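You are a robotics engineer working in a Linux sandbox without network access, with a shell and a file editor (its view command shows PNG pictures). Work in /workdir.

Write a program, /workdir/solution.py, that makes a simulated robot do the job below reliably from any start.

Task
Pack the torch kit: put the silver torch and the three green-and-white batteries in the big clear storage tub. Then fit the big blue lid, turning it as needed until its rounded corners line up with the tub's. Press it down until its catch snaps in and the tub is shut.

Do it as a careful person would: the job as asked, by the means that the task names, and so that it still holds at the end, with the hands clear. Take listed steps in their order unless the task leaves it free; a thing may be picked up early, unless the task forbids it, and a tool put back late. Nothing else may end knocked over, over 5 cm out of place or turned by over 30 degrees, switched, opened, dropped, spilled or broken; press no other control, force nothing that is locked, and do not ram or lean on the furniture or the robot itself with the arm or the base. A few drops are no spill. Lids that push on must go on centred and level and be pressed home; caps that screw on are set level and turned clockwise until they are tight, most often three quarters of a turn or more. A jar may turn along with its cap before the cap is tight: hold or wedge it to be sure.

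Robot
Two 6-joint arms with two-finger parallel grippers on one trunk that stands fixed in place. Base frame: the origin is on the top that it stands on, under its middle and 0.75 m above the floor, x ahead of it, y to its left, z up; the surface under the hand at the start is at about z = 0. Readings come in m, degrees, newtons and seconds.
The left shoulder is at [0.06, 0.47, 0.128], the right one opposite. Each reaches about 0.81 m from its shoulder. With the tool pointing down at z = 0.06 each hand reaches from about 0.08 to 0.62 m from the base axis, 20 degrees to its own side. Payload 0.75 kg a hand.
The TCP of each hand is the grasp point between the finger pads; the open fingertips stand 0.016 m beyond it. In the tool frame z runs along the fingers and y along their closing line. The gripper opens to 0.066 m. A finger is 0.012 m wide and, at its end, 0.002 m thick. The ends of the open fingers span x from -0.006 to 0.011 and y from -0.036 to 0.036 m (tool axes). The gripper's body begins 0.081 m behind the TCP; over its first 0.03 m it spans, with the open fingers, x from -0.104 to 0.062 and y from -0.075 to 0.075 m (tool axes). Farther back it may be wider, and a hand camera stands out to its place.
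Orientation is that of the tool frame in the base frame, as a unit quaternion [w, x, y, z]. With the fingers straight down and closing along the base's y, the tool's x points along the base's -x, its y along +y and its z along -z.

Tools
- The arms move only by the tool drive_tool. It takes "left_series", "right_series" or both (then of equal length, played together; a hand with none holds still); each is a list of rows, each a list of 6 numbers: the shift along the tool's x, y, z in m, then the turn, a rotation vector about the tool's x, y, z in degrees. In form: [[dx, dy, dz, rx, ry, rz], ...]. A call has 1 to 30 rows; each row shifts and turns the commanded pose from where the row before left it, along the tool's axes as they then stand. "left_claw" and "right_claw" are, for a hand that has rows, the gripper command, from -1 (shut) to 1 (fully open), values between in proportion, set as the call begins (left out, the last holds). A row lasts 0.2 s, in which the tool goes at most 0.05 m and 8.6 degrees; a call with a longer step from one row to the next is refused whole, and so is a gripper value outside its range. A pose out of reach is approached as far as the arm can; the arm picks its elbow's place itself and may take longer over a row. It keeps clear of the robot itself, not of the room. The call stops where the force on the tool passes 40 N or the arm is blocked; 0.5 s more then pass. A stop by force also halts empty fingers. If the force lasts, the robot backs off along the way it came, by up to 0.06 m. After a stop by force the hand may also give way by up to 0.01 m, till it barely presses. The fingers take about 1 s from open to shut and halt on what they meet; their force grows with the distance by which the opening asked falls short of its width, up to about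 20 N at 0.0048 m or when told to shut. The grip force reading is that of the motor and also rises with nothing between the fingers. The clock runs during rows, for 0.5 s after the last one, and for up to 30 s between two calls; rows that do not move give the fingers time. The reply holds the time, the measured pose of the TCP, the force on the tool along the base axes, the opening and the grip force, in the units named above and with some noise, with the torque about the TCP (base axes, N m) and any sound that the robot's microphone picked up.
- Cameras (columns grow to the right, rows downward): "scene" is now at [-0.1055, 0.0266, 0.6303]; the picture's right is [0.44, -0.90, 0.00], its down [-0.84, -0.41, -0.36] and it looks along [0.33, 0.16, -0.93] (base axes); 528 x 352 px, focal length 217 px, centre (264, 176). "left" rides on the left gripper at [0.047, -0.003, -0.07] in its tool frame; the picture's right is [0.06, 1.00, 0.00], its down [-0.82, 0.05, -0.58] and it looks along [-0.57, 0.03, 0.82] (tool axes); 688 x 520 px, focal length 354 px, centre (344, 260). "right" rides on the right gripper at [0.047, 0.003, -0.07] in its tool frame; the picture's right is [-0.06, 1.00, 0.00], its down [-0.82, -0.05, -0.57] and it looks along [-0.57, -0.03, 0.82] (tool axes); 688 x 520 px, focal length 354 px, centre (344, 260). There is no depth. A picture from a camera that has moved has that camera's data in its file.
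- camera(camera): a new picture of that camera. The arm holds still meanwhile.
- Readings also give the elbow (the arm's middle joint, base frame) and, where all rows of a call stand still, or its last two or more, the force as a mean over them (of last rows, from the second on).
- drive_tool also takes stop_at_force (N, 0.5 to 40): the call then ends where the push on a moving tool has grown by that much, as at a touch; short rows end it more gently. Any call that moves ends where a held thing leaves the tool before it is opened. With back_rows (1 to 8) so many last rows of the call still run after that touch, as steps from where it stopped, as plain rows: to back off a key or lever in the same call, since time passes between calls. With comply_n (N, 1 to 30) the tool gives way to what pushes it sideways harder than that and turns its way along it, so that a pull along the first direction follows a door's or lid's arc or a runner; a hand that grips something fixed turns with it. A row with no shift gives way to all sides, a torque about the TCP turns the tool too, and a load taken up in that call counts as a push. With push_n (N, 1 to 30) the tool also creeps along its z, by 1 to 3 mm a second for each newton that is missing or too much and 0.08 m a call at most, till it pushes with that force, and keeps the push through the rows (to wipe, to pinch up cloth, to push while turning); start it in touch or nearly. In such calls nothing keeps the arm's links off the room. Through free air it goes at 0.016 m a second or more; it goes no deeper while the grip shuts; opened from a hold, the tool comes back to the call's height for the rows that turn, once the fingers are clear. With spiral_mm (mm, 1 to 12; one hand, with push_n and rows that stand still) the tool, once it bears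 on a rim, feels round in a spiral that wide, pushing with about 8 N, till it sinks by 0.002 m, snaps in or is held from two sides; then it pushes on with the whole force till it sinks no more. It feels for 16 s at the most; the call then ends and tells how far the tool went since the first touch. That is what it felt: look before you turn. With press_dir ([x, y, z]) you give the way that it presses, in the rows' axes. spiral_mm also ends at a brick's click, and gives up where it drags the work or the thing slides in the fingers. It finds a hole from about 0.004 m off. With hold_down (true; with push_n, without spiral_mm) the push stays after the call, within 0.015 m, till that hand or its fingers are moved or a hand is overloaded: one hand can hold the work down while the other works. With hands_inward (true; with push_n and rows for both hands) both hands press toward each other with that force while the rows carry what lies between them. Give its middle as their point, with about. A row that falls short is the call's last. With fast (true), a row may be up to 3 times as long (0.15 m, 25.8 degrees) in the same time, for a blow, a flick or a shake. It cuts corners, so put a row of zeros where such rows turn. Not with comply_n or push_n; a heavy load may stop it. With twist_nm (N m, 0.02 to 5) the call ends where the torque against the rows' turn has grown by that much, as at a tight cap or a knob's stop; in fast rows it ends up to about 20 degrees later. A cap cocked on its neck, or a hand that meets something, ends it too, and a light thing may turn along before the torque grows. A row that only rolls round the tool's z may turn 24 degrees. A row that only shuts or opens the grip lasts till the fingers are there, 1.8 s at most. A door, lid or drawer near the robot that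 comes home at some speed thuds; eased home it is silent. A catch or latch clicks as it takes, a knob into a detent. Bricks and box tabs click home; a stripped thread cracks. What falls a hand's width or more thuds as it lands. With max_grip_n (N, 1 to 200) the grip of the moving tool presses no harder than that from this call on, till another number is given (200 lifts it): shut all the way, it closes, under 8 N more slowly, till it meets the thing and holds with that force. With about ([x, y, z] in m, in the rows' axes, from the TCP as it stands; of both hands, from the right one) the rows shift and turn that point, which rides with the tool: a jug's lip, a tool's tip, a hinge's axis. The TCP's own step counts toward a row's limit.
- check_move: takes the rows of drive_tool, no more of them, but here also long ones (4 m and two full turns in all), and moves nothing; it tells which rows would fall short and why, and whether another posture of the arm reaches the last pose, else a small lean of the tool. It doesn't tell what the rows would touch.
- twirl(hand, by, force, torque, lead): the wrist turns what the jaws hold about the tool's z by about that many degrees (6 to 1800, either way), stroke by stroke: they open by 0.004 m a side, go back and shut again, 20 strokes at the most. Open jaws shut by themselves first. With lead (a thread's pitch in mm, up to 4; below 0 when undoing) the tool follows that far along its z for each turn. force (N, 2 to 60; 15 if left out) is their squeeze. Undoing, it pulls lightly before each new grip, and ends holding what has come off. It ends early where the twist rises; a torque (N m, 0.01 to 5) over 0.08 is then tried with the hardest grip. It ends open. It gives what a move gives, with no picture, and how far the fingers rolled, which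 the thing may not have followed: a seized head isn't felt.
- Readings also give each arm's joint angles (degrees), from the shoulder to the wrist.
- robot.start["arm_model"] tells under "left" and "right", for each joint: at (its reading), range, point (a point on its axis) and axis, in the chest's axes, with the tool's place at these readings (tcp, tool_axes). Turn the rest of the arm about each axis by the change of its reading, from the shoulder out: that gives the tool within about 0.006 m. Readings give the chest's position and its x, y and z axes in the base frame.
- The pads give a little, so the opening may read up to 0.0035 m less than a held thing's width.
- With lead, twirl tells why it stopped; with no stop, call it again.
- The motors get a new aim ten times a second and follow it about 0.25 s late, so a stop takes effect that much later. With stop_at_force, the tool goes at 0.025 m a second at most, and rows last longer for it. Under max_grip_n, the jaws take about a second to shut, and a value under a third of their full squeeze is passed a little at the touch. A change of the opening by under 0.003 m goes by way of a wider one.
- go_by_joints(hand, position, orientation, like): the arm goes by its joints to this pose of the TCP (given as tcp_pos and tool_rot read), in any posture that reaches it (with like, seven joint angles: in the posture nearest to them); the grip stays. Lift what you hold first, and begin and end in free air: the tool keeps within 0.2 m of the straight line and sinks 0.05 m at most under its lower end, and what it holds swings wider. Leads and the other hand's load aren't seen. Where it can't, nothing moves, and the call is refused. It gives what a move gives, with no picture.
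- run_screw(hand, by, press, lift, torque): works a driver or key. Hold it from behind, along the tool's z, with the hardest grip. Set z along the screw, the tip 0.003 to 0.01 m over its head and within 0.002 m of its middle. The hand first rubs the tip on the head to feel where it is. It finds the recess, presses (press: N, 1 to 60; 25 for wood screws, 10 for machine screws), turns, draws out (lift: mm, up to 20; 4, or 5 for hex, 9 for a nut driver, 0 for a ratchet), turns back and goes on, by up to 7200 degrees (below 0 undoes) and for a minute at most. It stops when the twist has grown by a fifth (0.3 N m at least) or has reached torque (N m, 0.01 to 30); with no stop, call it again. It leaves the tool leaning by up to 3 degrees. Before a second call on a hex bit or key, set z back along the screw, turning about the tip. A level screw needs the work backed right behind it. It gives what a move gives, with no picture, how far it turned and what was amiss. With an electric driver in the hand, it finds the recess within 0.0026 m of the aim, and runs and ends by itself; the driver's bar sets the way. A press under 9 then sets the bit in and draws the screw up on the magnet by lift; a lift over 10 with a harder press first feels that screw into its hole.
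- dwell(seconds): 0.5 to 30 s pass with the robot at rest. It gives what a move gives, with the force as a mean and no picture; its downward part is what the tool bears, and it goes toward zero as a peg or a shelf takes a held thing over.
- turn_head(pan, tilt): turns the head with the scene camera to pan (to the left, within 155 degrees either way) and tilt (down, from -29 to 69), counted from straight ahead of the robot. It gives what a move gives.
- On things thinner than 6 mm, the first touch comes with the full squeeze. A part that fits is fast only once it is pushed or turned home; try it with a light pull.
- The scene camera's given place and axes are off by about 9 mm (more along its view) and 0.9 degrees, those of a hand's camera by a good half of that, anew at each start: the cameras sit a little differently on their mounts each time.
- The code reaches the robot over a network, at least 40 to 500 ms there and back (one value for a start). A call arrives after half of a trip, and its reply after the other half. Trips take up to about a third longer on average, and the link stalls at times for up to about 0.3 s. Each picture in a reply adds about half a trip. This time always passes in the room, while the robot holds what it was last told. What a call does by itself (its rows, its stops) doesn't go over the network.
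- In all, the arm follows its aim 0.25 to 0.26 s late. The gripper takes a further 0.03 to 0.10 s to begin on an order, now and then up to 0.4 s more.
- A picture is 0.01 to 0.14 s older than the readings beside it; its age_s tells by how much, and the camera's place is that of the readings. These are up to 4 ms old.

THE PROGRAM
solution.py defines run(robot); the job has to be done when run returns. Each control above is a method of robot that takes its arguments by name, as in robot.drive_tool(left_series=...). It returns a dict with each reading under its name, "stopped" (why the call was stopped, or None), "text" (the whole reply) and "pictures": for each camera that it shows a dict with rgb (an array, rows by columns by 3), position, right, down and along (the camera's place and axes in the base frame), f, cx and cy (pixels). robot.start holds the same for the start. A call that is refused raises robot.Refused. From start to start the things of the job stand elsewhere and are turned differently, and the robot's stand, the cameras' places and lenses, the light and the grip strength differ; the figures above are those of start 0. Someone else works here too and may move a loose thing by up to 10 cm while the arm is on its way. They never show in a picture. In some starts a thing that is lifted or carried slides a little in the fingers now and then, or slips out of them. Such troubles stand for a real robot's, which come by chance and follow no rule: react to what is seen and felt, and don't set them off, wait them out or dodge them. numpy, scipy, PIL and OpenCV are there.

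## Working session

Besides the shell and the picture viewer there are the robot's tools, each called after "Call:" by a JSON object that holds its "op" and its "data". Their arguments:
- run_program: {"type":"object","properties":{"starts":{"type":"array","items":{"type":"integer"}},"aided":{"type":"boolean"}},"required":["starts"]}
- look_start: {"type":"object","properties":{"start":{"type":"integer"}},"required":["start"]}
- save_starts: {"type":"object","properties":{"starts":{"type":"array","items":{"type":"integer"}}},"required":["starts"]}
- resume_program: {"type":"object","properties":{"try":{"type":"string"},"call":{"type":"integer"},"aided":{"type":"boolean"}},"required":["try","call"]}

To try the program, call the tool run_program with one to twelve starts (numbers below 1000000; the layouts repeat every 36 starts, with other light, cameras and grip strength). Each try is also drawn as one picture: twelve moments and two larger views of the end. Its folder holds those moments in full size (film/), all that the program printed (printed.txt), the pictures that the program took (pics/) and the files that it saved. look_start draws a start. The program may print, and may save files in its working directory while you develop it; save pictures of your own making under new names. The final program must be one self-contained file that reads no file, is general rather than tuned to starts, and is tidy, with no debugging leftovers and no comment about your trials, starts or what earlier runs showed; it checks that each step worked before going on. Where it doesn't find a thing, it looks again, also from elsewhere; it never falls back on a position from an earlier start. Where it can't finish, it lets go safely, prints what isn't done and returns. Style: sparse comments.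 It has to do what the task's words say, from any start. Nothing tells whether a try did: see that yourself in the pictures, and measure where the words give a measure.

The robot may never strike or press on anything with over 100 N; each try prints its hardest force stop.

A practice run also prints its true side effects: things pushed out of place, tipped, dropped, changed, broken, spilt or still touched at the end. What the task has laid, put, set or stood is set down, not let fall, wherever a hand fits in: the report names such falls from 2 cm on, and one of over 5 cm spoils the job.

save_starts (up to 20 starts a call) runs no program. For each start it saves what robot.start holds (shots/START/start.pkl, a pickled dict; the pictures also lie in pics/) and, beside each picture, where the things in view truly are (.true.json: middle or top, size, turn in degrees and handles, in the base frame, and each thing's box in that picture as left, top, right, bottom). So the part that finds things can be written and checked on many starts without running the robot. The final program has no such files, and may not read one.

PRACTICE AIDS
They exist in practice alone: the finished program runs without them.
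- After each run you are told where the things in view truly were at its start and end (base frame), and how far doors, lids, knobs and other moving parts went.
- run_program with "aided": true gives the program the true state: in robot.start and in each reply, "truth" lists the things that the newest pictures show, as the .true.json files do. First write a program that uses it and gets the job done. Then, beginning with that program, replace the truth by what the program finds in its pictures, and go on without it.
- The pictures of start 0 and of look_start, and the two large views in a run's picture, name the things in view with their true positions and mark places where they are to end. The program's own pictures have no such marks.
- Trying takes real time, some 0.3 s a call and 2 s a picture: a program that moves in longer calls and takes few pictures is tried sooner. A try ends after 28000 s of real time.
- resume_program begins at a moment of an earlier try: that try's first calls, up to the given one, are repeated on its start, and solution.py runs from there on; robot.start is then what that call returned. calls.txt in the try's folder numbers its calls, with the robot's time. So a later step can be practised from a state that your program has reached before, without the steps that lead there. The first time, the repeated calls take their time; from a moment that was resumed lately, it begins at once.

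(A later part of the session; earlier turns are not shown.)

```bash
cd /workdir && cat src/e_plan.py dev/dbg.py
```

```text
# ---------------------------------------------------------------- grips and places

LID_CARRY = 0.165
# Grip styles: turn of the jaws from across the thing, its width, the opening, offsets along it, rolls, extra cost.
STYLES = {TORCH: [(0, 0.0294, 0.054, (-0.015, -0.028), np.arange(-35, 36, 7), 0.0)],
          BATTERY: [(0, 0.014, 0.032, (0, -0.009, 0.009, -0.018, 0.018), np.arange(-24, 25, 6), 0.0),
                    (np.pi / 2, 0.05, OPEN, (0,), (0,), 0.6)]}
BY_ONE_END = [(0, 0.014, 0.032, (0.018, -0.018, 0.022, -0.022), (0,), 0.0)]


@dataclass
class Grip:
    station: Station
    thing: Thing
    load: Thing
    width: float
    opening: float

    def following(self, thing):
        """The same grip on the thing where it is now seen."""
        twist = turn("z", wrap(yaw_of(thing.r) - yaw_of(self.seen.r), min(thing.kind.period, np.pi)))
        station = replace(self.station, p=thing.p + twist @ (self.station.p - self.seen.p), r=twist @ self.station.r)
        return replace(self, station=station, thing=thing)

    @property
    def seen(self):
        return absolute(self.load, self.station.p, self.station.r)


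def reach_down(r, opening):
    """How far the lowest corner of the fingertips lies below the TCP."""
    return np.abs(r[..., 2, :]) @ [0.006, opening / 2 + 0.002, TIP]


def grips(arm, thing, styles):
    """Ways to take a lying torch or battery with the fingertips down on the surface under it."""
    found = []
    for twist, width, opening, offsets, rolls, extra in styles:
        flip, roll, pitch, offset = grid([0, np.pi], rad(rolls), rad(np.arange(-56, 57, 7)), offsets)
        r = attitude(yaw_of(thing.r) + twist + flip, roll, pitch)
        depth = (thing.kind.height - reach_down(r, width + 0.007)) / -r[:, 2, 2]
        p = thing.p + offset[:, None] * thing.r[:, 0] + depth[:, None] * r[..., 2]
        cost = extra + 3.5 * roll ** 2 + 0.7 * pitch ** 2 + 25 * (np.abs(offset) - abs(offsets[0]))
        for station in arm.stations(p, r, -0.075 * r[..., 2], cost, opening, ignore=[thing]):
            found.append(Grip(station, thing, relative(thing, station.p, station.r), width, opening))
    return found


def places(grip, centre, span, lift, toward=None):
    """Ways to lay a held torch or battery down within a span of a point, or as near to another arm as may be."""
    arm, load, count = grip.station.arm, grip.load, 12000
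    tilt = rad(35) * (load.kind is BATTERY and grip.width < 0.03)
    x, y, yaw, tilt, spin = arm.rng.uniform(-1, 1, (5, count)) * [[span], [span], [np.pi], [tilt], [rad(60)]]
    tilt[::2] = 0
    r = turn("z", yaw) @ turn("y", tilt) @ turn("x", spin) @ load.r.T
    sag = load.kind.height + load.kind.half_length * np.abs(np.sin(tilt))
    height = np.maximum(sag, reach_down(r, grip.width) + r[:, 2] @ load.p)
    p = centre + np.column_stack([x, y, height]) - r @ load.p
    cost = 2 * (1 + r[:, 2, 2]) + 3 * r[:, 2, 1] ** 2 + 120 * (height - load.kind.height)
    if toward:
        way = (p - toward.linkage.shoulder)[:, :2]
        cost += 3 + 15 * np.maximum(norm(way) - 0.48, 0) + np.sin(yaw - np.arctan2(way[:, 1], way[:, 0])) ** 2
    lead = lift * (UP - arm.rng.uniform(0, 1, (count, 1)) * r[..., 2] * [1, 1, 0])
    return arm.stations(p, r, lead, cost, min(grip.width + 0.012, OPEN), load, [grip.thing], keep=60)


def shoves(grip, thing):
    """Ways to sweep a battery past the turret with the side of a held one: end on, or its outer end first."""
    arm, load, axis = grip.station.arm, grip.load, thing.r[:, 0]
    angle, overlap, spin = grid(yaw_of(thing.r) + rad(np.arange(0, 360, 15)), [0.013, 0.008], rad([0, -18, 18]))
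    ahead, away = heading(angle), (thing.p - arm.linkage.shoulder) * [1, 1, 0]
    passed, aside = ahead @ away, np.cross(ahead, away)[:, 2]
    inward = angle - np.sign(aside) * np.pi / 2
    free_end = yaw_of(grip.thing.r) + np.pi * ((grip.thing.p - grip.station.p) @ grip.thing.r[:, 0] < 0)
    r = turn("z", inward) @ turn("x", spin) @ turn("z", -free_end) @ grip.station.r
    run_up = 0.026 + 0.018 * np.abs(ahead @ axis)
    p = thing.p - run_up[:, None] * ahead + (overlap - load.kind.half_length)[:, None] * heading(inward) - r @ load.p
    p[:, 2] = reach_down(r, grip.width + 0.007)
    length = np.sqrt(np.maximum(0.125 ** 2 - aside ** 2, 0)) - passed
    stroke = (np.maximum(length, 0.03) + run_up - 0.025)[:, None] * ahead
    lead = 0.05 * UP - 0.025 * heading(inward)
    cost = 15 * length + 150 * (overlap.max() - overlap) + 6 * spin ** 2
    apt = (passed > -0.3 * norm(away)) & ((ahead @ axis) * (heading(inward) @ axis) > -0.01)
    return arm.stations(p[apt], r[apt], lead[apt], cost[apt], grip.width, load, [thing, grip.thing], 6, stroke[apt])


def pinches(arm, lid):
    """Ways to take the lid by the middle of a side, leaning so that it hangs level."""
    side, flip, pitch = grid(np.arange(4) * np.pi / 2, [-1, 1], rad([-35, 35, -28, 28]))
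    r = lid.r @ attitude(side - flip * np.pi / 2, flip * rad(8.5), pitch)
    p = lid.p + LID_RIM * heading(side) @ lid.r.T - 0.014 * r[..., 2]
    p[:, 2] = (lid.p + (LID_RIM * heading(side) + 0.003 * UP) @ lid.r.T)[:, 2] + reach_down(r, -0.004)
    stations = arm.stations(p, r, 0.05 * UP, 4 * (rad(35) - np.abs(pitch)), 0.035, ignore=[lid])
    return [Grip(station, lid, relative(lid, station.p, station.r), 0.017, 0.035) for station in stations]


def over(tub, lid, height):
    """The lid squarely above the tub, turned the least that lines its corners up."""
    quarters = np.round(yaw_of(tub.r.T @ lid.r) / LID.period)
    return Thing(LID, tub.p + height * tub.r[:, 2], tub.r @ turn("z", quarters * LID.period))


def misfit(tub, lid, height):
    """How far the lid's rim is from its place above the tub: sideways, and up or down."""
    off = relative(lid, over(tub, lid, height).p, over(tub, lid, height).r)
    twist = rotvec(off.r)
    return norm(off.p[:2]) + 0.03 * abs(twist[2]), abs(off.p[2]) + 0.12 * norm(twist[:2])


def seats(grip, tub):
    """Ways to hold the lid on the tub, one for each quarter turn."""
    arm, lid = grip.station.arm, grip.thing
    quarters = turn("z", yaw_of(tub.r) + np.arange(4) * np.pi / 2)
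    r = quarters @ grip.load.r.T
    p = tub.p + LID_SEAT * UP - r @ grip.load.p
    cost = 0.4 * np.abs(wrap(yaw_of(quarters) - yaw_of(lid.r))) + 4 * np.maximum(arm.radius(p) - 0.4, 0)
    return arm.stations(p, r, (LID_CARRY - LID_SEAT) * UP, cost, grip.opening, ignore=[lid, tub])


def presses(arm, lid, tub, spot):
    """Ways to press straight down on a spot of the lid with shut fingers."""
    yaw, pitch = grid(rad(np.arange(0, 360, 20)), rad([0, -10, 10, -20, 20]))
    r = attitude(yaw, 0 * yaw, pitch)
    p = spot + TIP * (UP * -r[:, 2, 2:] - r[..., 2] * [1, 1, 0])
    cost = 8 * pitch ** 2 + 3 * arm.radius(spot)
    return arm.stations(p, r, 0.04 * UP, cost, 0.0, ignore=[lid, tub])


# ---- diagnostics (development only)
import pickle as _pk, time as _tm, functools as _ft
np.set_printoptions(precision=1, suppress=True, linewidth=220)
_G={'truth':{},'t0':_tm.time(),'pics':[],'moved':{}}
def _tr(name): return [t for t in _G.get('last',[]) if t['name']==name and (name!='battery' or t['centre'][1]>-0.5)]
_NM={'torch':'torch','battery':'battery','tub':'clear storage tub','lid':'blue tub lid'}
def _err(th):
    c=_tr(_NM[th.kind.name])
    if not c: return 'no truth'
    t=min(c,key=lambda t:norm(np.array(t['centre'][:2])-th.p[:2]))
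    dz=t['centre'][2]-{'tub':.054,'lid':.007,'torch':.004,'battery':0}[th.kind.name]
    return '%s at %s err %s yaw %.1f sc %.2f'%(th.kind.name,(th.p*1e3).round(),(th.p-[*t['centre'][:2],dz])*1e3,np.degrees(wrap(yaw_of(th.r)-rad(t['yaw']),min(th.kind.period,np.pi))),th.score)
def _say(*a): print('[%5.1f %4d #%d]'%(_G['link'].readings['time_s'],_tm.time()-_G['t0'],_G.get('n',0)),*a)
_call=Link.call
def _c(self,control,**kw):
    _G['link']=self; _G['n']=_G.get('n',0)+1
    r=_call(self,control,**kw)
    if r.get('truth'): _G['last']=r['truth']
    if 'heard' in r['text']: _say([l for l in r['text'].split('\n') if 'heard' in l])
    if r.get('stopped') and ('as much' not in r['stopped'] or _G.get('verbose')): _say('STOP',r['stopped'][:200])
    if control=='camera': _G['pics'].append(dict(n=_G['n'],cam=kw['camera'],data=r['pictures'][kw['camera']],truth=r.get('truth'),errors={e.name:e.error.copy() for e in [_G['job'].head]+[a.eye for a in _G['job'].arms]}))
    return r
Link.call=_c
def _wrap(cls,name,after=None,before=None):
    f=getattr(cls,name)
    def g(self,*a,**k):
        if before: before(self,*a,**k)
        r=f(self,*a,**k)
        if after: after(self,r,*a,**k)
        return r
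    setattr(cls,name,g)
def _desc(st): r=st.r; return '%s c%.1f lean %d roll %d'%(st.arm.name+' elbow %d'%np.degrees(st.entry[2]),st.cost,np.degrees(np.arccos(-r[2,2])),np.degrees(np.arcsin(abs(r[2,1]))))
_wrap(Survey,'__init__',lambda s,r,*a:_G.update(job=s))
_wrap(Survey,'get_bearings',lambda s,r:(_say('bearings',_err(s.room.tub),'wall %.3f'%s.room.wall,[(len(c),(c[:,:2].mean(0)*1e3).round()) for c in s.room.clutter],'resid',np.array([norm(t.seen.p-t.tub.p)*1e3 for t in s.sightings]),[(np.degrees(a.eye.error[:6]),a.eye.error[6:9]*1e3) for a in s.arms]),_ckpt('bearings')))
_wrap(Survey,'find',lambda s,r,k:_say('find',_err(r)))
_wrap(Survey,'find_kit',lambda s,r:_say('kit',[_err(t) for t in s.loose()]))
_wrap(Survey,'examine',lambda s,r,t,*a:_say(' examine shift %.1f'%(r*1e3),_err(t)))
_wrap(Survey,'check_tub',lambda s,r,*a,**k:r and _say(' tub moved %.1f'%(r*1e3),_err(s.room.tub)))
_wrap(Survey,'take_stock',lambda s,r,*a:_say(' stock hidden',len(r),[_err(t) for t in s.packed()]))
_wrap(Job,'plan_shove',lambda s,r,*a:_say(' shove grip',_desc(r[0].station),'push',_desc(r[1]),r[1].p*1e3,r[1].stroke*1e3))
_wrap(Survey,'locate_lid',lambda s,r:_say('locate',_err(s.room.lid),'tilt %.0f'%np.degrees(np.arccos(s.room.lid.r[2,2])),_tr(_NM['lid'])))
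_wrap(Job,'reference',lambda s,r,o,e:_say(' reference',(r.p-s.room.tub.p)*1e3,np.degrees(rotvec(r.r@s.room.tub.r.T)),r.score))
_wrap(Job,'plan_move',lambda s,r,t:r and _say(' grip',_desc(r[0].station),'w',r[0].width,'place',_desc(r[1]),r[1].p*1e3))
_wrap(Job,'take',lambda s,r,g:_say(' took w %.4f'%g.station.arm.width,'from-plan',(s.taken_from.p-g.thing.p)*1e3,_err(g.station.arm.held)))
_wrap(Job,'set_down',lambda s,r,arm,p,R:_say(' laid pos-plan',(arm.pose[0]-p)*1e3,'lean %d'%np.degrees(np.arccos(-arm.pose[1][2,2])),'F',arm.link.readings[arm.name+'_ft_force']))
_wrap(Job,'recover',None,lambda s:_say('recover'))
_wrap(Job,'pack',None,lambda s:_ckpt('pack'))
_wrap(Job,'shut',None,lambda s:_ckpt('shut'))
_wrap(Job,'plan_lid',lambda s,r,c:_say(' pinch',_desc(r[0].station),(r[0].station.p-r[0].thing.p)*1e3,'seat',_desc(r[1]),(r[1].p-s.room.tub.p)*1e3))
_mf=misfit
def misfit(tub,lid,h):
    a,b=_tr(_NM['lid']),_tr(_NM['tub']); g=over(tub,lid,0); tw=np.degrees(rotvec(lid.r@g.r.T)); r=_mf(tub,lid,h)
    out='seen %s tw %s sc %d/%d'%((lid.p-g.p)*1e3,tw,lid.score,tub.score)
    if a and b: out+=' TRUE %s yaw %.0f tilt %s'%((np.array(a[0]['centre'])-[*b[0]['centre'][:2],0.007])*1e3,wrap(a[0]['yaw']-b[0]['yaw'],90),a[0]['tilt'])
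    _say(' misfit',h,np.array(r)*1e3,out); return r
_wrap(Arm,'press',lambda s,r,f:_say(' press',f,s.pose[0]*1e3,s.link.readings[s.name+'_ft_force']))
def _ckpt(tag):
    j=_G['job']; tubs=list(dict.fromkeys(e.tub for e in j.sightings)); d=lambda t:t and (t.kind.name,t.p,t.r,t.score)
    _G.setdefault('ckpt',[]).append(dict(tag=tag,n=_G['n'],errors={e.name:e.error.copy() for e in [j.head]+[a.eye for a in j.arms]},tub=d(j.room.tub),lid=d(j.room.lid),things=[d(t) for t in j.room.things],clutter=j.room.clutter,wall=j.room.wall,aims=[a.aim for a in j.arms],facing=j.facing,tubs=[d(t) for t in tubs],sightings=[(e.picture.n,d(e.seen),e.seen.information,tubs.index(e.tub)) for e in j.sightings]))
    _G.setdefault('cal',{}).update({e.picture.n:dict(cam=e.picture.eye.name,data=e.picture.data) for e in j.sightings})
_wrap(Picture,'__init__',lambda s,r,e,d:s.__dict__.update(n=len(_G.setdefault('made',[])),data=d) or _G['made'].append(0))
_ag=agreement
def agreement(p,t):
    r=_ag(p,t); _say(' agreement %.2f'%r); return r
_G['plays']=[]
_play=Arm.play
def _p(self,aims,opening=None,**o):
    rec=dict(n=_G.get('n',0)+1,arm=self.name,aims=np.array(aims),before=self.read,aim=self.aim,o=o,opening=opening,err=self.eye.error.copy()); _G['plays'].append(rec)
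    try: return _play(self,aims,opening,**o)
    finally: rec.update(after=self.read,F=self.link.readings[self.name+'_ft_force'],w=self.width,t=self.link.readings['time_s'],stopped=self.link.readings['stopped'])
Arm.play=_p
_drive=Arm.drive
def _d(self,path,**o):
    try: return _drive(self,path,**o)
    except Trouble as t:
        r=_G['plays'][-1]; _say('drive trouble',t,'aim',np.degrees(r['aims'][-1]),'read',np.degrees(r['after']),'rows',len(r['aims'])-1,'pos',self.pose[0]*1e3); raise
Arm.drive=_d
_rec=Job.recover
def _r(self):
    _G['setbacks']=_G.get('setbacks',0)+1
    if _G['setbacks']>_G.get('most',7): raise SystemExit('too many setbacks')
    return _rec(self)
Job.recover=_r
def _resume(robot,run,n):
    import types,glob
    C=_pk.load(open(glob.glob('/workdir/runs/%s*/ckpt.pkl'%run)[0],'rb')); now=robot.start
    job=Job(types.SimpleNamespace(start=C['start'])); job.link.robot=robot; _G['start']=C['start']; _G['n']=n
    c=[c for c in C['ckpt'] if c['n']<=n][-1]
    if 'time_s' in now: job.link.readings=now
    else: job.link.call('dwell',seconds=0.5)
    _G['link']=job.link
    mk=lambda d:d and Thing({k.name:k for k in (TUB,LID,TORCH,BATTERY)}[d[0]],*d[1:])
    for e in [job.head]+[a.eye for a in job.arms]: e.error=c['errors'][e.name]
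    for a,aim in zip(job.arms,c['aims']): a.margin=0.02; a.aim=aim if c['n']==n else a.read
    r=job.room; r.tub,r.lid,r.things,r.clutter,r.wall=mk(c['tub']),mk(c['lid']),[mk(t) for t in c['things']],c['clutter'],c['wall']
    tubs=[mk(t) for t in c.get('tubs',[])]; eyes={e.name:e for e in [job.head]+[a.eye for a in job.arms]}
    for i,seen,info,k in c.get('sightings',[]):
        pic=Picture(eyes[C['cal'][i]['cam']],C['cal'][i]['data']); t=mk(seen); t.information=info; job.sightings.append(Sighting(pic,t,tubs[k]))
    return job
_run=run
def run(robot):
    _G['start']=robot.start
    try: RESUME(robot) if 'RESUME' in globals() else _run(robot)
    except SystemExit as e: print(e)
    finally:
        _say('end')
        _pk.dump(dict(pics=_G['pics'],plays=_G['plays'],start=_G['start']),open('dbg.pkl','wb'))
        _pk.dump(dict(ckpt=_G.get('ckpt'),start=_G['start'],cal=_G.get('cal')),open('ckpt.pkl','wb'))
```

```bash
cd /workdir && sed -n 1,290p src/f_job.py
```

```text
# ---------------------------------------------------------------- the job

KIT = Counter({TORCH: 1, BATTERY: 3})


class Survey:
    """Finds the things and keeps track of them."""

    def __init__(self, robot):
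        self.link, self.room, self.rng = Link(robot), Room(), np.random.default_rng(1)
        self.arms = self.room.arms = [Arm(name, self.link, self.room, self.rng) for name in ("left", "right")]
        self.head, self.facing = Eye("scene", robot.start), None
        self.sightings, self.rejected = [], []

    def overview(self, y):
        pan = round(np.degrees(np.arctan2(y, 0.55)) / 5) * 5
        if self.facing is None or abs(pan - self.facing) > 5:
            self.link.call("turn_head", pan=float(pan), tilt=62.0)
            self.facing = pan
        return self.link.picture(self.head)

    def use(self, arm):
        for other in self.arms:
            if other is not arm:
                other.rest()
        return arm

    def closest(self, point):
        return min(self.arms, key=lambda arm: arm.radius(point))

    def other(self, arm):
        return self.arms[arm is self.arms[0]]

    def tour(self, by_hand=True):
        """Pictures of the table with the middle and reach of what each covers: by the head, then by the hands."""
        self.use(None)
        for y in (0.3, -0.25, 0.0):
            yield self.overview(y), np.array([0.17, y, 0]), np.array([0.25, 0.36, 0])
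        for y, x in product((0.3, 0.45, 0.15, 0.58, 0.0, -0.2, -0.4), (0.3, 0.14, 0.0)) if by_hand else ():
            target = np.array([min(x, self.room.wall - 0.1), y, 0])
            with attempt("A view was left out"):
                yield self.use(self.closest(target)).view(target, (0.25, 0.36), (0, 40)), target, 0.16

    def find(self, kind):
        """The tub or the lid, anywhere on the table."""
        for picture, middle, reach in self.tour():
            for rough in search(picture, kind, middle - reach, middle + reach)[:1]:
                thing = fit(rough, [picture], 0.02, rad(5), upright=True)
                if thing.score > 60:
                    return thing
        raise Trouble(f"the {kind.name} was not found")

    def map_table(self):
        pictures = [self.overview(y) for y in (-0.25, 0.3)]
        self.room.wall = wall_in(pictures) or self.room.wall
        self.room.clutter = [spheres for picture in pictures for spheres in clutter_in(picture, self.room.wall)]

    def get_bearings(self):
        """Keeps high over the unknown table until the arms are calibrated and the things are found."""
        room = self.room
        room.wall, room.level = max((arm.spheres() @ [1, 0, 0, 1]).max() for arm in self.arms), 0.23
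        room.tub = self.find(TUB)
        self.map_table()
        room.level = TUB_TOP
        self.learn(self.overview(room.tub.p[1]))
        for arm in self.arms:
            self.calibrate(self.use(arm))
        self.use(None)
        self.check_tub([self.overview(room.tub.p[1])])
        room.lid = self.find(LID)
        self.map_table()
        room.level = 0.0

    def calibrate(self, arm):
        """Views the tub from many postures, to learn where a hand and its camera truly are."""
        postures = []
        for slant in np.minimum(np.arange(20, 150, 8), 52):
            q, clear = arm.viewpoints(self.room.tub.p + 0.05 * UP, (0.27, 0.42), (0, slant), [self.room.tub])
            if not len(q):
                continue
            novelty = cdist(q, postures).min(1).clip(0, 1.6) if postures else 0
            postures.append(q[np.argmax(novelty - 1.5 * norm((q - arm.q) * JOINT_SCALE) + ramp(clear, 0, 0.06))])
            with attempt("A view was left out"):
                arm.go(postures[-1])
                if self.learn(arm.look()) >= 7:
                    arm.margin = 0.02
                    return
        raise Trouble(f"the views of the {arm.name} camera do not agree")

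    def learn(self, picture):
        """Adds a view of the tub to the calibration. Tells how many views of that camera agree with it."""
        seen = sight_tub(picture, self.room.tub, self.rng)
        if picture.eye is not self.head and norm(seen.p - self.room.tub.p) > 0.006:
            overview = self.overview(self.room.tub.p[1])
            if self.check_tub([overview], 0.006):
                self.learn(overview)
        self.sightings.append(Sighting(picture, seen, self.room.tub))
        calibrate(self.sightings)
        own = [each for each in self.sightings if each.picture.eye is picture.eye]
        for each in own:
            each.seen = max(each.seen, fit(each.tub, [each.picture], 0.02, rad(5)), key=lambda seen: seen.score)
        calibrate(self.sightings)
        return sum(each.sound and norm(each.seen.p - each.tub.p) < 0.004 for each in own)

    def check_tub(self, pictures, least=0.0, covered=False):
        """Brings the tub and its contents up to date if it has moved by more than a little; tells by how much."""
        old, new = self.room.tub, sight(self.room.tub, pictures)
        if new.score < 60:
            if covered:
                return 0.0
            raise Trouble("the tub is not seen where it was")
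        twist = wrap(yaw_of(new.r) - yaw_of(old.r), TUB.period)
        moved = norm(new.p - old.p) + 0.08 * abs(twist)
        if moved <= least:
            return 0.0
        for thing in self.packed():
            thing.p, thing.r = new.p + turn("z", twist) @ (thing.p - old.p), turn("z", twist) @ thing.r
        self.room.tub = Thing(TUB, new.p * [1, 1, 0], turn("z", yaw_of(old.r) + twist), new.score)
        return moved

    def in_tub(self, thing):
        return girth(*((thing.p - self.room.tub.p) @ self.room.tub.r)[:2]) < 0.097

    def packed(self, kind=None):
        return [thing for thing in self.room.things if self.in_tub(thing) and kind in (None, thing.kind)]

    def missing(self):
        return KIT - Counter(thing.kind for thing in self.packed())

    def loose(self):
        return [thing for thing in self.room.things if not self.in_tub(thing) and thing.kind in self.missing()]

    def strays(self, picture, middle, reach):
        """The torches and batteries that a picture shows on the table and that are not known yet."""
        known = self.room.things + self.rejected * (picture.eye is self.head)
        return [thing for kind in KIT for thing in spot(picture, kind, middle, reach)
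                if thing.p[0] < self.room.wall - 0.025 and not self.in_tub(thing)
                and all(norm(thing.p - other.p) > 0.8 * kind.half_length for other in known if other.kind is kind)]

    def find_kit(self):
        for view in self.tour():
            self.room.things += self.strays(*view)
            if not self.missing() - Counter(thing.kind for thing in self.loose()):
                return
        if not self.loose():
            raise Trouble("a part of the kit was not found")

    def examine(self, thing, picture):
        """Updates a thing from a close picture, or forgets it. Tells how far it lies from where it was."""
        others = [other for other in self.room.things if other is not thing and other.kind is thing.kind]
        found = [seen for seen in spot(picture, thing.kind, thing.p, 0.12)
                 if all(norm(seen.p - other.p) > min(0.02, norm(seen.p - thing.p)) for other in others)
                 and not self.in_tub(seen)]
        if not found:
            self.room.things.remove(thing)
            self.rejected.append(thing)
            raise Trouble(f"no {thing.kind.name} where one was expected")
        seen = max(found, key=lambda seen: seen.score - 3 * norm(seen.p - thing.p))
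        shift = norm(seen.p - thing.p) + 0.02 * abs(wrap(yaw_of(seen.r) - yaw_of(thing.r), np.pi))
        thing.p, thing.r, thing.score = seen.p, seen.r, seen.score
        return shift

    def take_stock(self, picture):
        """Updates the tub's contents from a picture. Gives those laid there that it does not show."""
        hidden = []
        for kind, count in KIT.items():
            laid = self.packed(kind)
            found = spot(picture, SEEN_IN_TUB[kind], self.room.tub.p, 0.09, TUB_FLOOR)
            for seen in [replace(seen, kind=kind) for seen in found if self.in_tub(seen)][:count]:
                match = min(laid, key=lambda thing: norm(thing.p - seen.p), default=None)
                laid = [thing for thing in laid if thing is not match]
                if not match or norm(match.p - seen.p) > 0.35 * kind.half_length:
                    self.room.forget(match)
                    self.room.put(seen)
            hidden += laid
        return hidden

    def look_into_tub(self):
        """Gives the things laid in the tub that none of several views shows."""
        arm, least = self.use(self.closest(self.room.tub.p)), None
        for slants in ((0, 20), (15, 30), (0, 30)):
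            elsewhere = None if least is None else arm.q + self.rng.normal(0, 0.8, 6)
            picture = arm.view(self.room.tub.p, (0.3, 0.38), slants, [self.room.tub, *self.packed()], elsewhere)
            self.check_tub([picture], 0.005)
            hidden = self.take_stock(picture)
            least = hidden if least is None else min(hidden, least, key=len)
            if not hidden and not self.missing():
                break
        return least

    def locate_lid(self):
        """Finds the lid however it lies: on the table, on the tub or leaning against it."""
        self.use(None)
        overview, guesses = self.overview(self.room.lid.p[1]), []
        for lift in (0.0, 0.05, LID_SEAT):
            guesses += search(overview, replace(LID, least_score=0.3), np.array([0, -0.6]), np.array([0.4, 0.6]),
                              2, lift)[:1]
        if not guesses:
            raise Trouble("the lid was not found")
        lid = self.room.lid = tumbled(guesses, [overview], self.rng)
        arm = self.closest(lid.p)
        arm.grip(0.01, 1)
        with self.room.expecting([[(*lid.p, 0.16)]]):
            picture = arm.view(lid.p, (0.36, 0.45), (0, 45), [lid])
        lid = tumbled([lid, *guesses], [overview, picture], self.rng)
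        self.room.lid = lying(lid) if lid.p[2] < 0.012 else lid
        self.check_tub([overview, picture], 0.008, covered=True)


class Job(Survey):
    def __init__(self, robot):
        super().__init__(robot)
        self.setbacks, self.taken_from = Counter(), None
        self.checked = self.lid_handled = self.closed = False

    # ---- handling

    def take(self, grip):
        """Goes down until the fingertips touch, narrows the jaws, touches again, shuts them and lifts."""
        station, arm = grip.station, grip.station.arm
        arm.lower(*station.above(0.02))
        arm.settle(*station.above(0.018), 0.004)
        arm.lower(*station.above(0.005), 0.003)
        for opening in (min(grip.width + 0.007, OPEN), 0.0):
            if arm.touch(station.p, station.r) > 0.008:
                raise Trouble("the fingers came down on something")
            arm.grip(opening)
        if not -0.005 < arm.width - grip.width < 0.004:
            raise Trouble(f"the fingers missed the {grip.load.kind.name}")
        arm.load = grip.load
        self.taken_from = arm.held
        self.room.forget(grip.thing)
        arm.slide(*station.above(0.05), 0.007)

    def land(self, arm, p, r):
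        """Lowers the load until it touches."""
        if arm.lower(p + 0.006 * UP, r) > 0.014:
            raise Trouble("something is in the way")
        arm.touch(p, r)
        if arm.width < EMPTY:
            raise Trouble(f"the {arm.load.kind.name} has left the fingers")

    def set_down(self, arm, p, r):
        self.land(arm, p, r)
        laid = arm.held
        arm.grip(min(arm.width + (0.016 if laid.kind is LID else 0.012), OPEN), 4)
        arm.load = None
        self.room.put(laid)

    def put_back(self, arm):
        p, r = arm.holding(self.taken_from)
        if arm.load.kind is LID:
            arm.rise(arm.pose[0][2] + max(LID_CARRY - arm.held.p[2], 0))
            arm.carry(replace(self.taken_from, p=self.taken_from.p + 0.04 * UP))
        else:
            arm.rise(0.16)
            arm.go(arm.linkage.inverse(p + 0.04 * UP, r))
        self.set_down(arm, p, r)
        arm.slide(p + 0.04 * UP, r)

    def recover(self):
        """Empties the hands and takes them up."""
        self.link.call("dwell", seconds=1.0)
        for arm in self.arms:
            if arm.load and arm.width < EMPTY:
                fallen, arm.load = lying(arm.held), None
                if fallen.kind is LID or not self.in_tub(fallen):
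                    self.room.put(fallen)
            if arm.load:
                self.put_back(arm)
            elif arm.pose[0][2] < 0.13:
                arm.grip(min(arm.width + 0.012, OPEN), 4)
            arm.rise(0.17)

    def insist(self, step, done, tries):
        upset = False
        for _ in range(tries):
            with attempt("Setback"):
                if upset:
                    self.recover()
                upset = True
                step()
                upset = False
                if done():
                    return True
        return False

    # ---- packing
```

```bash
cd /workdir && sed -n 290,530p src/f_job.py
```

```text
    # ---- packing

    def destination(self, grip):
        """A place in the tub, or else one on the table from which the other arm can go on."""
        room, thing = self.room, grip.thing
        other = self.other(grip.station.arm)
        found = places(grip, room.tub.p + TUB_FLOOR * UP, 0.014 if thing.kind is TORCH else 0.066, 0.135)[:1]
        if not (found and found[0].cost < 3.5) and other is self.closest(room.tub.p) and other.radius(thing.p) > 0.58:
            between = np.array([0.17, room.tub.p[1] + 0.14 * np.sign(thing.p[1] - room.tub.p[1]), 0])
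            found += [place for place in places(grip, between, 0.08, 0.06, other)
                      if not self.in_tub(place) and other.radius(place.p) < 0.57][:1]
        return min(found, key=lambda place: place.cost, default=None)

    def plan_move(self, thing):
        """The grip on a thing and the place for it that are the easiest together, if there are any."""
        options = [grip for arm in self.arms for grip in grips(arm, thing, STYLES[thing.kind])]
        best, least, tried = None, np.inf, {arm: set() for arm in self.arms}
        for grip in sorted(options, key=lambda grip: grip.station.cost):
            station, arm = grip.station, grip.station.arm
            key = grip.width, *np.round(grip.load.r[:, 0], 1)
            if least < station.cost + 1:
                break
            if len(tried[arm]) < (5 if best else 20) and key not in tried[arm] and arm.reaches(station, grip.opening):
                tried[arm].add(key)
                place = self.destination(grip)
                if place and station.cost + place.cost < least:
                    best, least = (grip, place), station.cost + place.cost
        return best

    def plan_shove(self, arm, thing, helpers):
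        options = [(grip, shove) for helper in helpers for grip in grips(arm, helper, BY_ONE_END)
                   for shove in shoves(grip, thing)]
        for grip, shove in sorted(options, key=lambda pair: pair[0].station.cost + pair[1].cost)[:20]:
            if arm.reaches(shove, grip.width) and arm.reaches(grip.station, grip.width):
                return grip, shove
        raise Trouble("no way to push the battery out")

    def inspect(self, thing):
        arm = self.use(self.closest(thing.p))
        arm.grip(OPEN, 1)
        distances = (0.28, 0.36) if thing.kind is TORCH else (0.17, 0.28)
        self.examine(thing, arm.view(thing.p, distances, (0, 40), [thing]))

    def pick(self, grip):
        arm, thing = self.use(grip.station.arm), grip.thing
        arm.grip(grip.opening, 3)
        arm.go(grip.station.entry)
        picture = arm.look()
        if agreement(picture, thing) < 0.3 if thing.kind is TORCH else self.examine(thing, picture) > 0.009:
            raise Trouble(f"the {thing.kind.name} has moved")
        self.take(grip.following(thing))

    def dislodge(self, thing, helpers):
        """Pushes a battery out with another one from where the robot lets no finger go."""
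        arm, was = self.closest(thing.p), thing.p
        helper = self.plan_shove(arm, thing, helpers)[0].thing
        self.inspect(helper)
        grip, shove = self.plan_shove(arm, thing, [helper])
        self.pick(grip)
        arm.go(shove.entry)
        if self.examine(thing, arm.look()) > 0.012:
            raise Trouble("the battery has moved")
        p = shove.p + thing.p - was
        arm.lower(p + 0.3 * shove.lead, shove.r)
        self.land(arm, p, shove.r)
        p[2] = arm.pose[0][2] + 0.001
        arm.settle(p, shove.r, 0.002)
        arm.slide(p + shove.stroke, shove.r, 0.003)
        thing.p = thing.p + shove.stroke
        arm.slide(p + 0.9 * shove.stroke + shove.lead, shove.r)
        self.put_back(arm)

    def stow(self, thing):
        self.inspect(thing)
        plan, arm = self.plan_move(thing), self.closest(thing.p)
        helpers = [other for other in self.loose() if other.kind is BATTERY and other is not thing]
        awkward = not plan or plan[0].station.cost > 4.5 or self.setbacks[thing] % 3 == 2
        if awkward and helpers and thing.kind is BATTERY and arm.radius(thing.p) < 0.12 \
                and not (plan and self.setbacks[thing] % 3 == 1):
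            return self.dislodge(thing, helpers)
        if not plan:
            raise Trouble(f"no way to move the {thing.kind.name}")
        self.pick(plan[0])
        plan[1].arm.rise(0.16)
        self.lay(*plan)

    def lay(self, grip, place):
        arm = place.arm
        for _ in range(4):
            arm.go(place.entry)
            if self.check_tub([arm.look(), self.overview(self.room.tub.p[1])], 0.005):
                place = self.destination(grip)
                if not place:
                    raise Trouble(f"no place for the {grip.thing.kind.name}")
                continue
            for height in (0.08, 0.02):
                if height < place.lead[2] and arm.lower(*place.above(height)) > 0.015:
                    raise Trouble("something is in the way")
            self.set_down(arm, place.p, place.r)
            arm.slide(place.p + place.lead, place.r, 0.01)
            return
        raise Trouble("the tub does not stay in place")

    def pack(self):
        """One step of the packing: the torch goes first, then the batteries from the turret outwards."""
        if self.loose():
            thing = min(self.loose(), key=lambda thing: (
                self.setbacks[thing] // 3, thing.kind is not TORCH, self.closest(thing.p).radius(thing.p)))
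            self.setbacks[thing] += 1
            self.stow(thing)
            self.setbacks[thing] -= 1
        elif self.missing():
            if self.setbacks:
                self.look_into_tub()
            if self.missing():
                self.find_kit()
        else:
            for thing in self.look_into_tub():
                if any(stray.kind is thing.kind for view in self.tour(False) for stray in self.strays(*view)):
                    self.room.forget(thing)
            self.checked = not self.missing()

    # ---- the lid

    def plan_lid(self, candidates):
        """A pinch on the lid and a way to hold it on the tub, with a free way between them."""
        options = [(grip, seat) for grip in candidates for seat in seats(grip, self.room.tub)]
        for grip, seat in sorted(options, key=lambda pair: pair[0].station.cost + pair[1].cost)[:12]:
            ends = [replace(end, p=end.p * [1, 1, 0] + LID_CARRY * UP)
                    for end in (grip.thing, absolute(grip.load, seat.p, seat.r))]
            if seat.arm.level_route(grip.load, *ends, [grip.thing]) \
                    and (seat.arm.load or seat.arm.reaches(grip.station, grip.opening)):
                return grip, seat
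        raise Trouble("no way to bring the lid onto the tub")

    def watch(self, arm, expected=()):
        """Puts a hand where its camera sees the tub from the side, clear of what will come there."""
        room = self.room
        arm.grip(0.01, 1)
        with room.expecting(expected):
            for slants in ((48, 62), (30, 50)):
                with attempt("A view was left out"):
                    return arm.view(room.tub.p + 0.08 * UP, (0.33, 0.43), slants, [room.tub, room.lid])
        raise Trouble("no view of the tub")

    def reference(self, observer, expected):
        """The tub as the hand that looks on sees it, errors of its camera included."""
        picture = self.watch(observer, expected)
        self.check_tub([picture, self.overview(self.room.tub.p[1])], 0.005, covered=True)
        return fit(self.room.tub, [picture], 0.005, rad(1), (6, 4, 3, 2, 2))

    def pinch(self, grip):
        room, arm = self.room, grip.station.arm
        arm.grip(grip.opening, 3)
        arm.go(grip.station.entry)
        room.lid = sight(room.lid, [arm.look(), self.overview(room.lid.p[1])], room.lid.p[2] < 0.005)
        if room.lid.score < 50 or norm(grip.following(room.lid).station.p - grip.station.p) > 0.012:
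            raise Trouble("the lid has moved")
        self.take(grip.following(room.lid))
        self.link.snaps = 0

    def steer(self, arm, tub, height, tolerance):
        """Brings the lid to a height above the tub as the other hand sees both. Fails if the tub has moved."""
        for _ in range(6):
            arm.settle(*arm.holding(over(tub, arm.held, height)), tolerance / 2)
            picture = self.other(arm).look()
            lid = sight(arm.held, [picture], upright=False)
            if lid.score < 30:
                raise Trouble("the lid is not seen in the hand")
            arm.load = relative(lid, *arm.pose)
            if height > 0.125 and self.check_tub([picture, self.overview(tub.p[1])], 0.009, covered=True):
                return False
            aside, askew = misfit(tub, lid, height)
            if aside < tolerance and askew < tolerance + 0.002:
                break
        return True

    def fit_lid(self):
        grip, seat = self.plan_lid([grip for arm in self.arms for grip in pinches(arm, self.room.lid)])
        arm, observer = seat.arm, self.other(seat.arm)
        arm.rest()
        tub = self.reference(observer, [arm.spheres(q) for q in (seat.entry, grip.station.entry)])
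        self.pinch(grip)
        for _ in range(4):
            arm.slide(arm.pose[0] + (LID_CARRY - arm.held.p[2]) * UP, arm.pose[1], 0.008)
            arm.carry(over(self.room.tub, absolute(grip.load, seat.p, seat.r), LID_CARRY))
            if all(self.steer(arm, tub, *stage) for stage in ((LID_CARRY, 0.02), (0.13, 0.004), (0.113, 0.0013))):
                arm.settle(*arm.holding(over(tub, arm.held, 0.108)), 0.001)
                self.set_down(arm, *arm.holding(over(tub, arm.held, LID_SEAT)))
                arm.slide(arm.pose[0] + 0.05 * UP, arm.pose[1], 0.008)
                self.room.lid = sight(self.room.lid, [observer.look()], upright=False)
                return
            grip, seat = self.plan_lid([replace(grip, thing=arm.held, load=arm.load)])
            tub = self.reference(observer, [arm.spheres(seat.entry)])
        raise Trouble("the tub does not stay in place")

    def press_lid(self):
        room = self.room
        middle = room.lid.p + LID_PANEL * UP
        stations = [station for arm in self.arms for station in presses(arm, room.lid, room.tub, middle)]
        if not stations:
            raise Trouble("no way to press on the lid")
        station = min(stations, key=lambda station: station.cost)
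        arm = self.use(station.arm)
        arm.grip(0.002, 3)
        arm.go(station.entry)
        arm.lower(*station.above(0.006))
        arm.touch(station.p, station.r)
        for force in (22, 32):
            arm.press(force)
            if self.link.snaps:
                break
        arm.slide(*station.above(0.05), 0.008)
        room.lid = sight(room.lid, [self.watch(arm)], upright=False)

    def shut(self):
        room = self.room
        if self.lid_handled:
            self.locate_lid()
        self.lid_handled = True
        if not self.link.snaps or misfit(room.tub, room.lid, LID_SEAT)[0] > 0.03:
            self.fit_lid()
        if misfit(room.tub, room.lid, LID_SEAT)[0] < 0.012 or self.link.snaps:
            self.press_lid()
            self.closed = self.link.snaps > 0 and misfit(room.tub, room.lid, LID_SEAT)[1] < 0.007


def run(robot):
    job = Job(robot)
    if job.insist(job.get_bearings, lambda: True, 2) and job.insist(job.pack, lambda: job.checked, 30):
        job.link.snaps = 0
        job.insist(job.shut, lambda: job.closed, 8)
    with attempt("Could not let go"):
        job.recover()
    with attempt("Could not park the arms"):
        job.use(None)
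    for kind, count in (job.missing() if job.room.tub else KIT).items():
        print(f"Not done: {count} x {kind.name} not in the tub")
    print("The tub is shut." if job.closed else "Not done: the tub is not shut")
```

```bash
cd /workdir && cat dev/lay.py && python dev/lay.py; cat dev/rep.py; cat dev/off.py; ls runs | tail -12
```

```text
import json,numpy as np,glob
def things(s):
    T=[]
    for f in glob.glob(f'shots/{s}/pics/*.true.json'):
        for t in json.load(open(f))['things']:
            if 'centre' in t and not any(u['name']==t['name'] and u['centre']==t['centre'] for u in T): T.append(t)
    return T
STARTS=list(range(12))+[48]+list(range(13,36))
if __name__=='__main__':
  for s in STARTS:
    T=things(s)
    g=lambda n:''.join('%3d,%4d,%4d|'%(t['centre'][0]*1e3,t['centre'][1]*1e3,t.get('yaw',999)) for t in T if n in t['name'] and (n!='battery' or t['name']==n) and (n!='lid' or 'tub' in t['name']))
    print('%2d'%(s%36),g('storage'),'L',g('lid'),'T',g('torch'),'B',g('battery'),'E',g('eraser')[:8],'S',g('spray')[:8])
 0 247,  41, -93| L 173,-270, -90| T 141, 281,  89| B  58, 320,-109|225, 232, 167|156, 462, 139| E 223, 400 S 294, 570
 1 191,  70, -90| L 191,-220, -90| T 231, 256, -16| B  47, 389,   8|309, 468, -41|184, 393,  54| E 241, 450 S 
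 2 290,  69, -90| L 290,-221, -90| T 250, 295,-103| B 167, 317,-136|370, 333,-126|196, 455,-127|345,-588, -90|396,-598, -89|369,-635, -93| E 340, 449 S 294, 570
 3 290,-117, -90| L 290,-407, -90| T 239, 113,  95| B 168,  61,-150|295, 214, -78|252, 302,  87| E 340, 263 S 
 4 184,  20, -90| L 184,-270, -90| T 174, 220, -90| B  74, 186,-155|253, 333, -20| -1, 387, 116| E 234, 400 S 294, 570
 5 240,  62, -90| L  T 250, 284,  63| B  96, 374,  59|145, 337, -82|160, 449,  52|295,-588, -90|319,-635, -93|346,-598, -89| E 290, 442 S 244, 570
 6 290, -80, -90| L 290,-370, -90| T 231, 139,  47| B 108, 202, -67|271, 286, 160|170, 259, -30| E 340, 300 S 325, 570
 7 290, 141, -90| L 290,-149, -90| T 317, 338, 178| B 169, 376,-152|296, 456,-167|172, 544,  29| E  S 294, 620
 8 209,  23, -88| L  T 101, 228,  -2| B  41, 334, -16|318, 194, -35|237, 409, 114|295,-638, -90|319,-685, -93|346,-648, -89| E 290, 396 S 242, 518
 9 207,   8, 176| L 188,-270, -90| T 202, 192, -10| B  51, 336, -51|290, 338,-108|172, 355,-168|345,-588, -90|396,-598, -89|369,-635, -93| E 238, 400 S 294, 570
10 290,-116, -90| L 290,-406, -90| T 246,  54, 171| B 293, 260,-135|216, 132,-160|380, 178,  47| E 340, 264 S 
11 223, 107, 180| L 290,-232, -90| T 190, 288, -15| B 140, 388,  37|341, 261,  -6|264, 434, -53| E 340, 438 S 
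12 229,  50,   3| L  T 143, 242, -12| B  69, 345, -12|139, 343, -99|232, 360,   6|295,-638, -90|319,-685, -93|346,-648, -89| E 290, 449 S 238, 512
13 185,  20, -90| L 185,-270, -90| T 173, 197,  13| B  41, 272,  18|153, 427,  67|282, 308,-100| E 235, 400 S 294, 570
14 290, -57, -90| L 290,-347, -90| T 255, 118,   6| B 122, 157, -40|182, 262, 118|216, 337,  59| E 340, 323 S 294, 620
15 256, -30, -90| L 256,-320, -90| T 305, 153, 170| B 180, 214, -66|350, 277, 110|127, 258,-127| E 306, 350 S 294, 520
16 290, -63, -90| L 290,-353, -90| T 280, 137, -90| B 162, 295, 122|379, 180, -62|281, 347, 114| E 340, 317 S 294, 520
17 208,  30,  81| L 290,-264, -90| T 307, 222,  -7| B 186, 279,  40|366, 315, -91|239, 478,  97|345,-638, -90|396,-648, -89|369,-685, -93| E 340, 406 S 294, 520
18 290,  99, -90| L 290,-191, -90| T 249, 258,   2| B 127, 279,  59|221, 326, 126|160, 411, 169| E 340, 479 S 294, 570
19 229, -83,-178| L 290,-371, -90| T 206,  94,-173| B 296, 255, -82|374, 204, -56|133, 203,  23| E 340, 299 S 
20 244, -58, -99| L 290,-377, -90| T 336, 163,-160| B 133, 161,-117|274, 333,-113|267, 390,-176| E 340, 293 S 294, 570
21 290, -56, -90| L 290,-346, -90| T 323, 157,-130| B 111, 188,   7|243, 360, 100|219, 421, -25|345,-588, -90|396,-598, -89|369,-635, -93| E 340, 324 S 294, 570
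22 266, -79, -89| L 290,-345, -90| T 184, 116, 159| B 217, 237,  39|378, 272, 173|240, 385,  -7| E 340, 325 S 294, 570
23 211, -48, -98| L 290,-327, -90| T 250, 205,   2| B 193, 148,   9|371, 278,  -2|276, 310,-152|345,-588, -90|396,-598, -89|369,-635, -93| E 340, 343 S 325, 570
24 290,  32, -90| L 290,-258, -90| T 280, 232, -90| B 263, 441,-115|201, 248, -60|159, 415, 160| E  S 
25 282,  68, -95| L 290,-203, -90| T 312, 293,  -8| B 186, 500, -20|300, 380, 145|147, 410,  29| E  S 
26 230,  20, -90| L 230,-270, -90| T 220, 220, -90| B 156, 185,  93|346, 382,-120|226, 401,-173|345,-588, -90|396,-598, -89|369,-635, -93| E 280, 400 S 294, 570
27 290, -70, -90| L 290,-360, -90| T 312, 150,  70| B 198,  97, -88|266, 355,  45|221, 239, -72| E 340, 310 S 294, 520
28 290, -45, -90| L 290,-335, -90| T 151, 146, 171| B 274, 370,-141|381, 244,  40|312, 425,  21|345,-588, -90|396,-598, -89|369,-635, -93| E 340, 335 S 294, 570
29 302, -59,  91| L 290,-328, -90| T 314, 108,   1| B 216, 236, 118|343, 215, 156|132, 210, 130| E 340, 342 S 
30 266,  62,  88| L 247,-270, -90| T 149, 225,   2| B 210, 445, 176|329, 297, -66|106, 358,  18|345,-588, -90|396,-598, -89|369,-635, -93| E 297, 400 S 294, 570
31 290, -65, -90| L 290,-355, -90| T 280, 135, -90| B 373, 257,  19|347, 155,-156|375, 320,  82| E 340, 315 S 294, 520
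32 290,-101, -90| L 290,-391, -90| T 327,  94,-178| B 379, 169, 152|218, 163,  39|169, 310,-139| E 340, 279 S 
33 290,-139, -90| L 290,-429, -90| T 205,  44,  16| B 123, 229, -84|343, 156, 160|158, 158, 138| E 340, 241 S 
34 290,-163, -90| L 290,-453, -90| T 280,  37, -90| B 148, 127, -88|350, 121,  97|120, 245,  46| E 340, 217 S 294, 520
35 203,  20, -90| L 203,-270, -90| T 279, 219,  23| B 125, 225,  78|154, 421,  37| 81, 384, -94| E 253, 400 S 244, 570
import pickle,sys,time,glob
exec(''.join(open(f).read() for f in sorted(glob.glob('src/[a-f]_*.py'))))
np.set_printoptions(precision=1, suppress=True, linewidth=220)
NM={TORCH:'torch',BATTERY:'battery',TUB:'clear storage tub',LID:'blue tub lid'}
class Run:
    def __init__(s,run):
        D=pickle.load(open(glob.glob(f'runs/{run}*/dbg.pkl')[0],'rb')); s.S=S=D['start']; s.plays=D['plays']
        s.K={h:Linkage(S['arm_model'][h],np.array(S['chest position'])) for h in ('left','right')}
        s.E={h:Eye(h,S,s.K.get(h)) for h in ('left','right','scene')}
        s.P={p['n']:p for p in D['pics']}
    def pic(s,n,errors=None):
        p=s.P[n]; e=s.E[p['cam']]; e.error=(errors or p['errors'])[p['cam']]; return Picture(e,p['data'])
    def true(s,n,kind):
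        dz={TUB:.054,LID:.007,TORCH:.004,BATTERY:0}[kind]
        return [Thing(kind,np.array(t['centre'])-dz*UP,turn('z',rad(t['yaw']))) for t in s.P[n]['truth'] or [] if t['name']==NM[kind] and (kind is not BATTERY or t['centre'][1]>-.5)]
def show(ims,out='/tmp/a.png',cols=3,sc=0.6):
    ims=[cv2.resize(np.clip(i,0,255).astype(np.uint8),None,fx=sc,fy=sc,interpolation=cv2.INTER_AREA) for i in ims]
    ims=[i if i.ndim==3 else np.dstack([i]*3) for i in ims]
    H=max(i.shape[0] for i in ims);W=max(i.shape[1] for i in ims)
    ims=[cv2.copyMakeBorder(i,0,H-i.shape[0],0,W-i.shape[1],0) for i in ims]
    while len(ims)%cols: ims.append(np.zeros_like(ims[0]))
    cv2.imwrite(out,np.vstack([np.hstack(ims[i:i+cols]) for i in range(0,len(ims),cols)])[...,::-1])
import pickle,sys,time,glob
exec(''.join(open(f).read() for f in sorted(glob.glob('src/[a-f]_*.py'))))
sys.path.insert(0,'dev'); from lay import things,STARTS
np.set_printoptions(precision=3, suppress=True, linewidth=200)
class FakeLink:
    def __init__(s,S): s.readings=dict(S)
def setq(arm,q):
    p,r=arm.linkage.forward(q); x,y,z,w=Rotation.from_matrix(r).as_quat()
    arm.link.readings[arm.name+'_tcp_pos']=p; arm.link.readings[arm.name+'_tool_rot']=[w,x,y,z]
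def world(s):
    S=pickle.load(open(f'shots/{s}/start.pkl','rb')); T=things(s)
    link=FakeLink(S); room=Room(); rng=np.random.default_rng(0)
    room.arms=[Arm(h,link,room,rng) for h in('left','right')]
    mk=lambda k,t,z:Thing(k,np.array([*t['centre'][:2],z]),turn('z',rad(t['yaw'])))
    room.wall=0.38 if s%36 in(5,8,12) else 0.43
    for t in T:
        n=t['name']
        if 'storage' in n: room.tub=mk(TUB,t,0)
        if n=='blue tub lid': room.lid=mk(LID,t,0)
        if n=='torch': room.things.append(mk(TORCH,t,.018))
        if n=='battery' and t['centre'][1]>0: room.things.append(mk(BATTERY,t,.007))
        if n=='eraser': room.clutter.append(np.array([[*(np.array(t['centre'])+heading(rad(t['yaw']))*u)[:2],0.003,0.013] for u in np.linspace(-.035,.035,5)]))
        if n=='surface spray bottle': room.clutter.append(np.array([[t['centre'][0]+.01,t['centre'][1],z,r] for z,r in((.03,.045),(.075,.045),(.12,.045),(.18,.065))]))
    if room.lid is None: room.lid=Thing(LID,room.tub.p*[1,1,0]+[0.01,-0.29,0],np.eye(3))
    for a in room.arms: setq(a,REST); a.margin=0.02
    return room
def desc(st):
    r=st.r; return '%s c%.1f e%d l%2d r%2d'%(st.arm.name[0],st.cost,np.degrees(st.entry[2]),np.degrees(np.arccos(-r[2,2])),np.degrees(np.arcsin(abs(r[2,1]))))
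def job_for(s):
    room=world(s); job=Job.__new__(Job); job.room=room; job.arms=room.arms; job.rng=room.arms[0].rng; job.setbacks=Counter()
    for a in room.arms: a.reaches=lambda *a:True
    return job
if __name__=='__main__':
  for s in ([int(a) for a in sys.argv[1:]] or STARTS):
    job=job_for(s); room=job.room; t0=time.time(); out='%2d'%(s%36)
    for _ in range(8):
        if not job.loose(): break
        L=job.arms[0]; th=min(job.loose(),key=lambda t:(t.kind is BATTERY,L.radius(t.p))); plan=job.plan_move(th)
        if (not plan or plan[0].station.cost>4.5) and L.radius(th.p)<0.12:
            H=[t for t in job.loose() if t.kind is BATTERY and t is not th]
            try: g,S=job.plan_shove(L,th,H); out+=' | SHOVE(%s) %s >%s %d'%(plan and '%.1f'%plan[0].station.cost,desc(g.station),desc(S),norm(S.stroke)*1e3); u=S.stroke/norm(S.stroke); out+=' off%d'%np.degrees(np.arccos(min(1,abs(u@th.r[:,0])))); th.p=th.p+S.stroke-0.015*u; th.r=th.r if abs(u@th.r[:,0])>.99 else turn('z',np.arctan2(u[1],u[0])+np.pi/2); continue
            except (Trouble,ValueError): out+=' | NOSHOVE'
        if not plan: out+=' | NONE'; room.forget(th); continue
        g,P=plan
        room.forget(th); room.put(absolute(g.load,P.p,P.r))
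        out+=' | %s%s >%s%s'%(desc(g.station),'E' if g.width>.04 else '','' if job.in_tub(room.things[-1]) else 'RELAY',desc(P)[1:])
    try: g,seat=job.plan_lid([g for a in job.arms for g in pinches(a,room.lid)]); out+=' | LID %s >%s'%(desc(g.station),desc(seat)[1:])
    except Trouble: out+=' | LID NONE'
    print(out,'%.0fs'%(time.time()-t0),flush=True)
023_start2
023_start7
024_start13
025_start13
026_start1
026_start13
026_start2
026_start25
026_start33
026_start35
026_start4
026_start5
```

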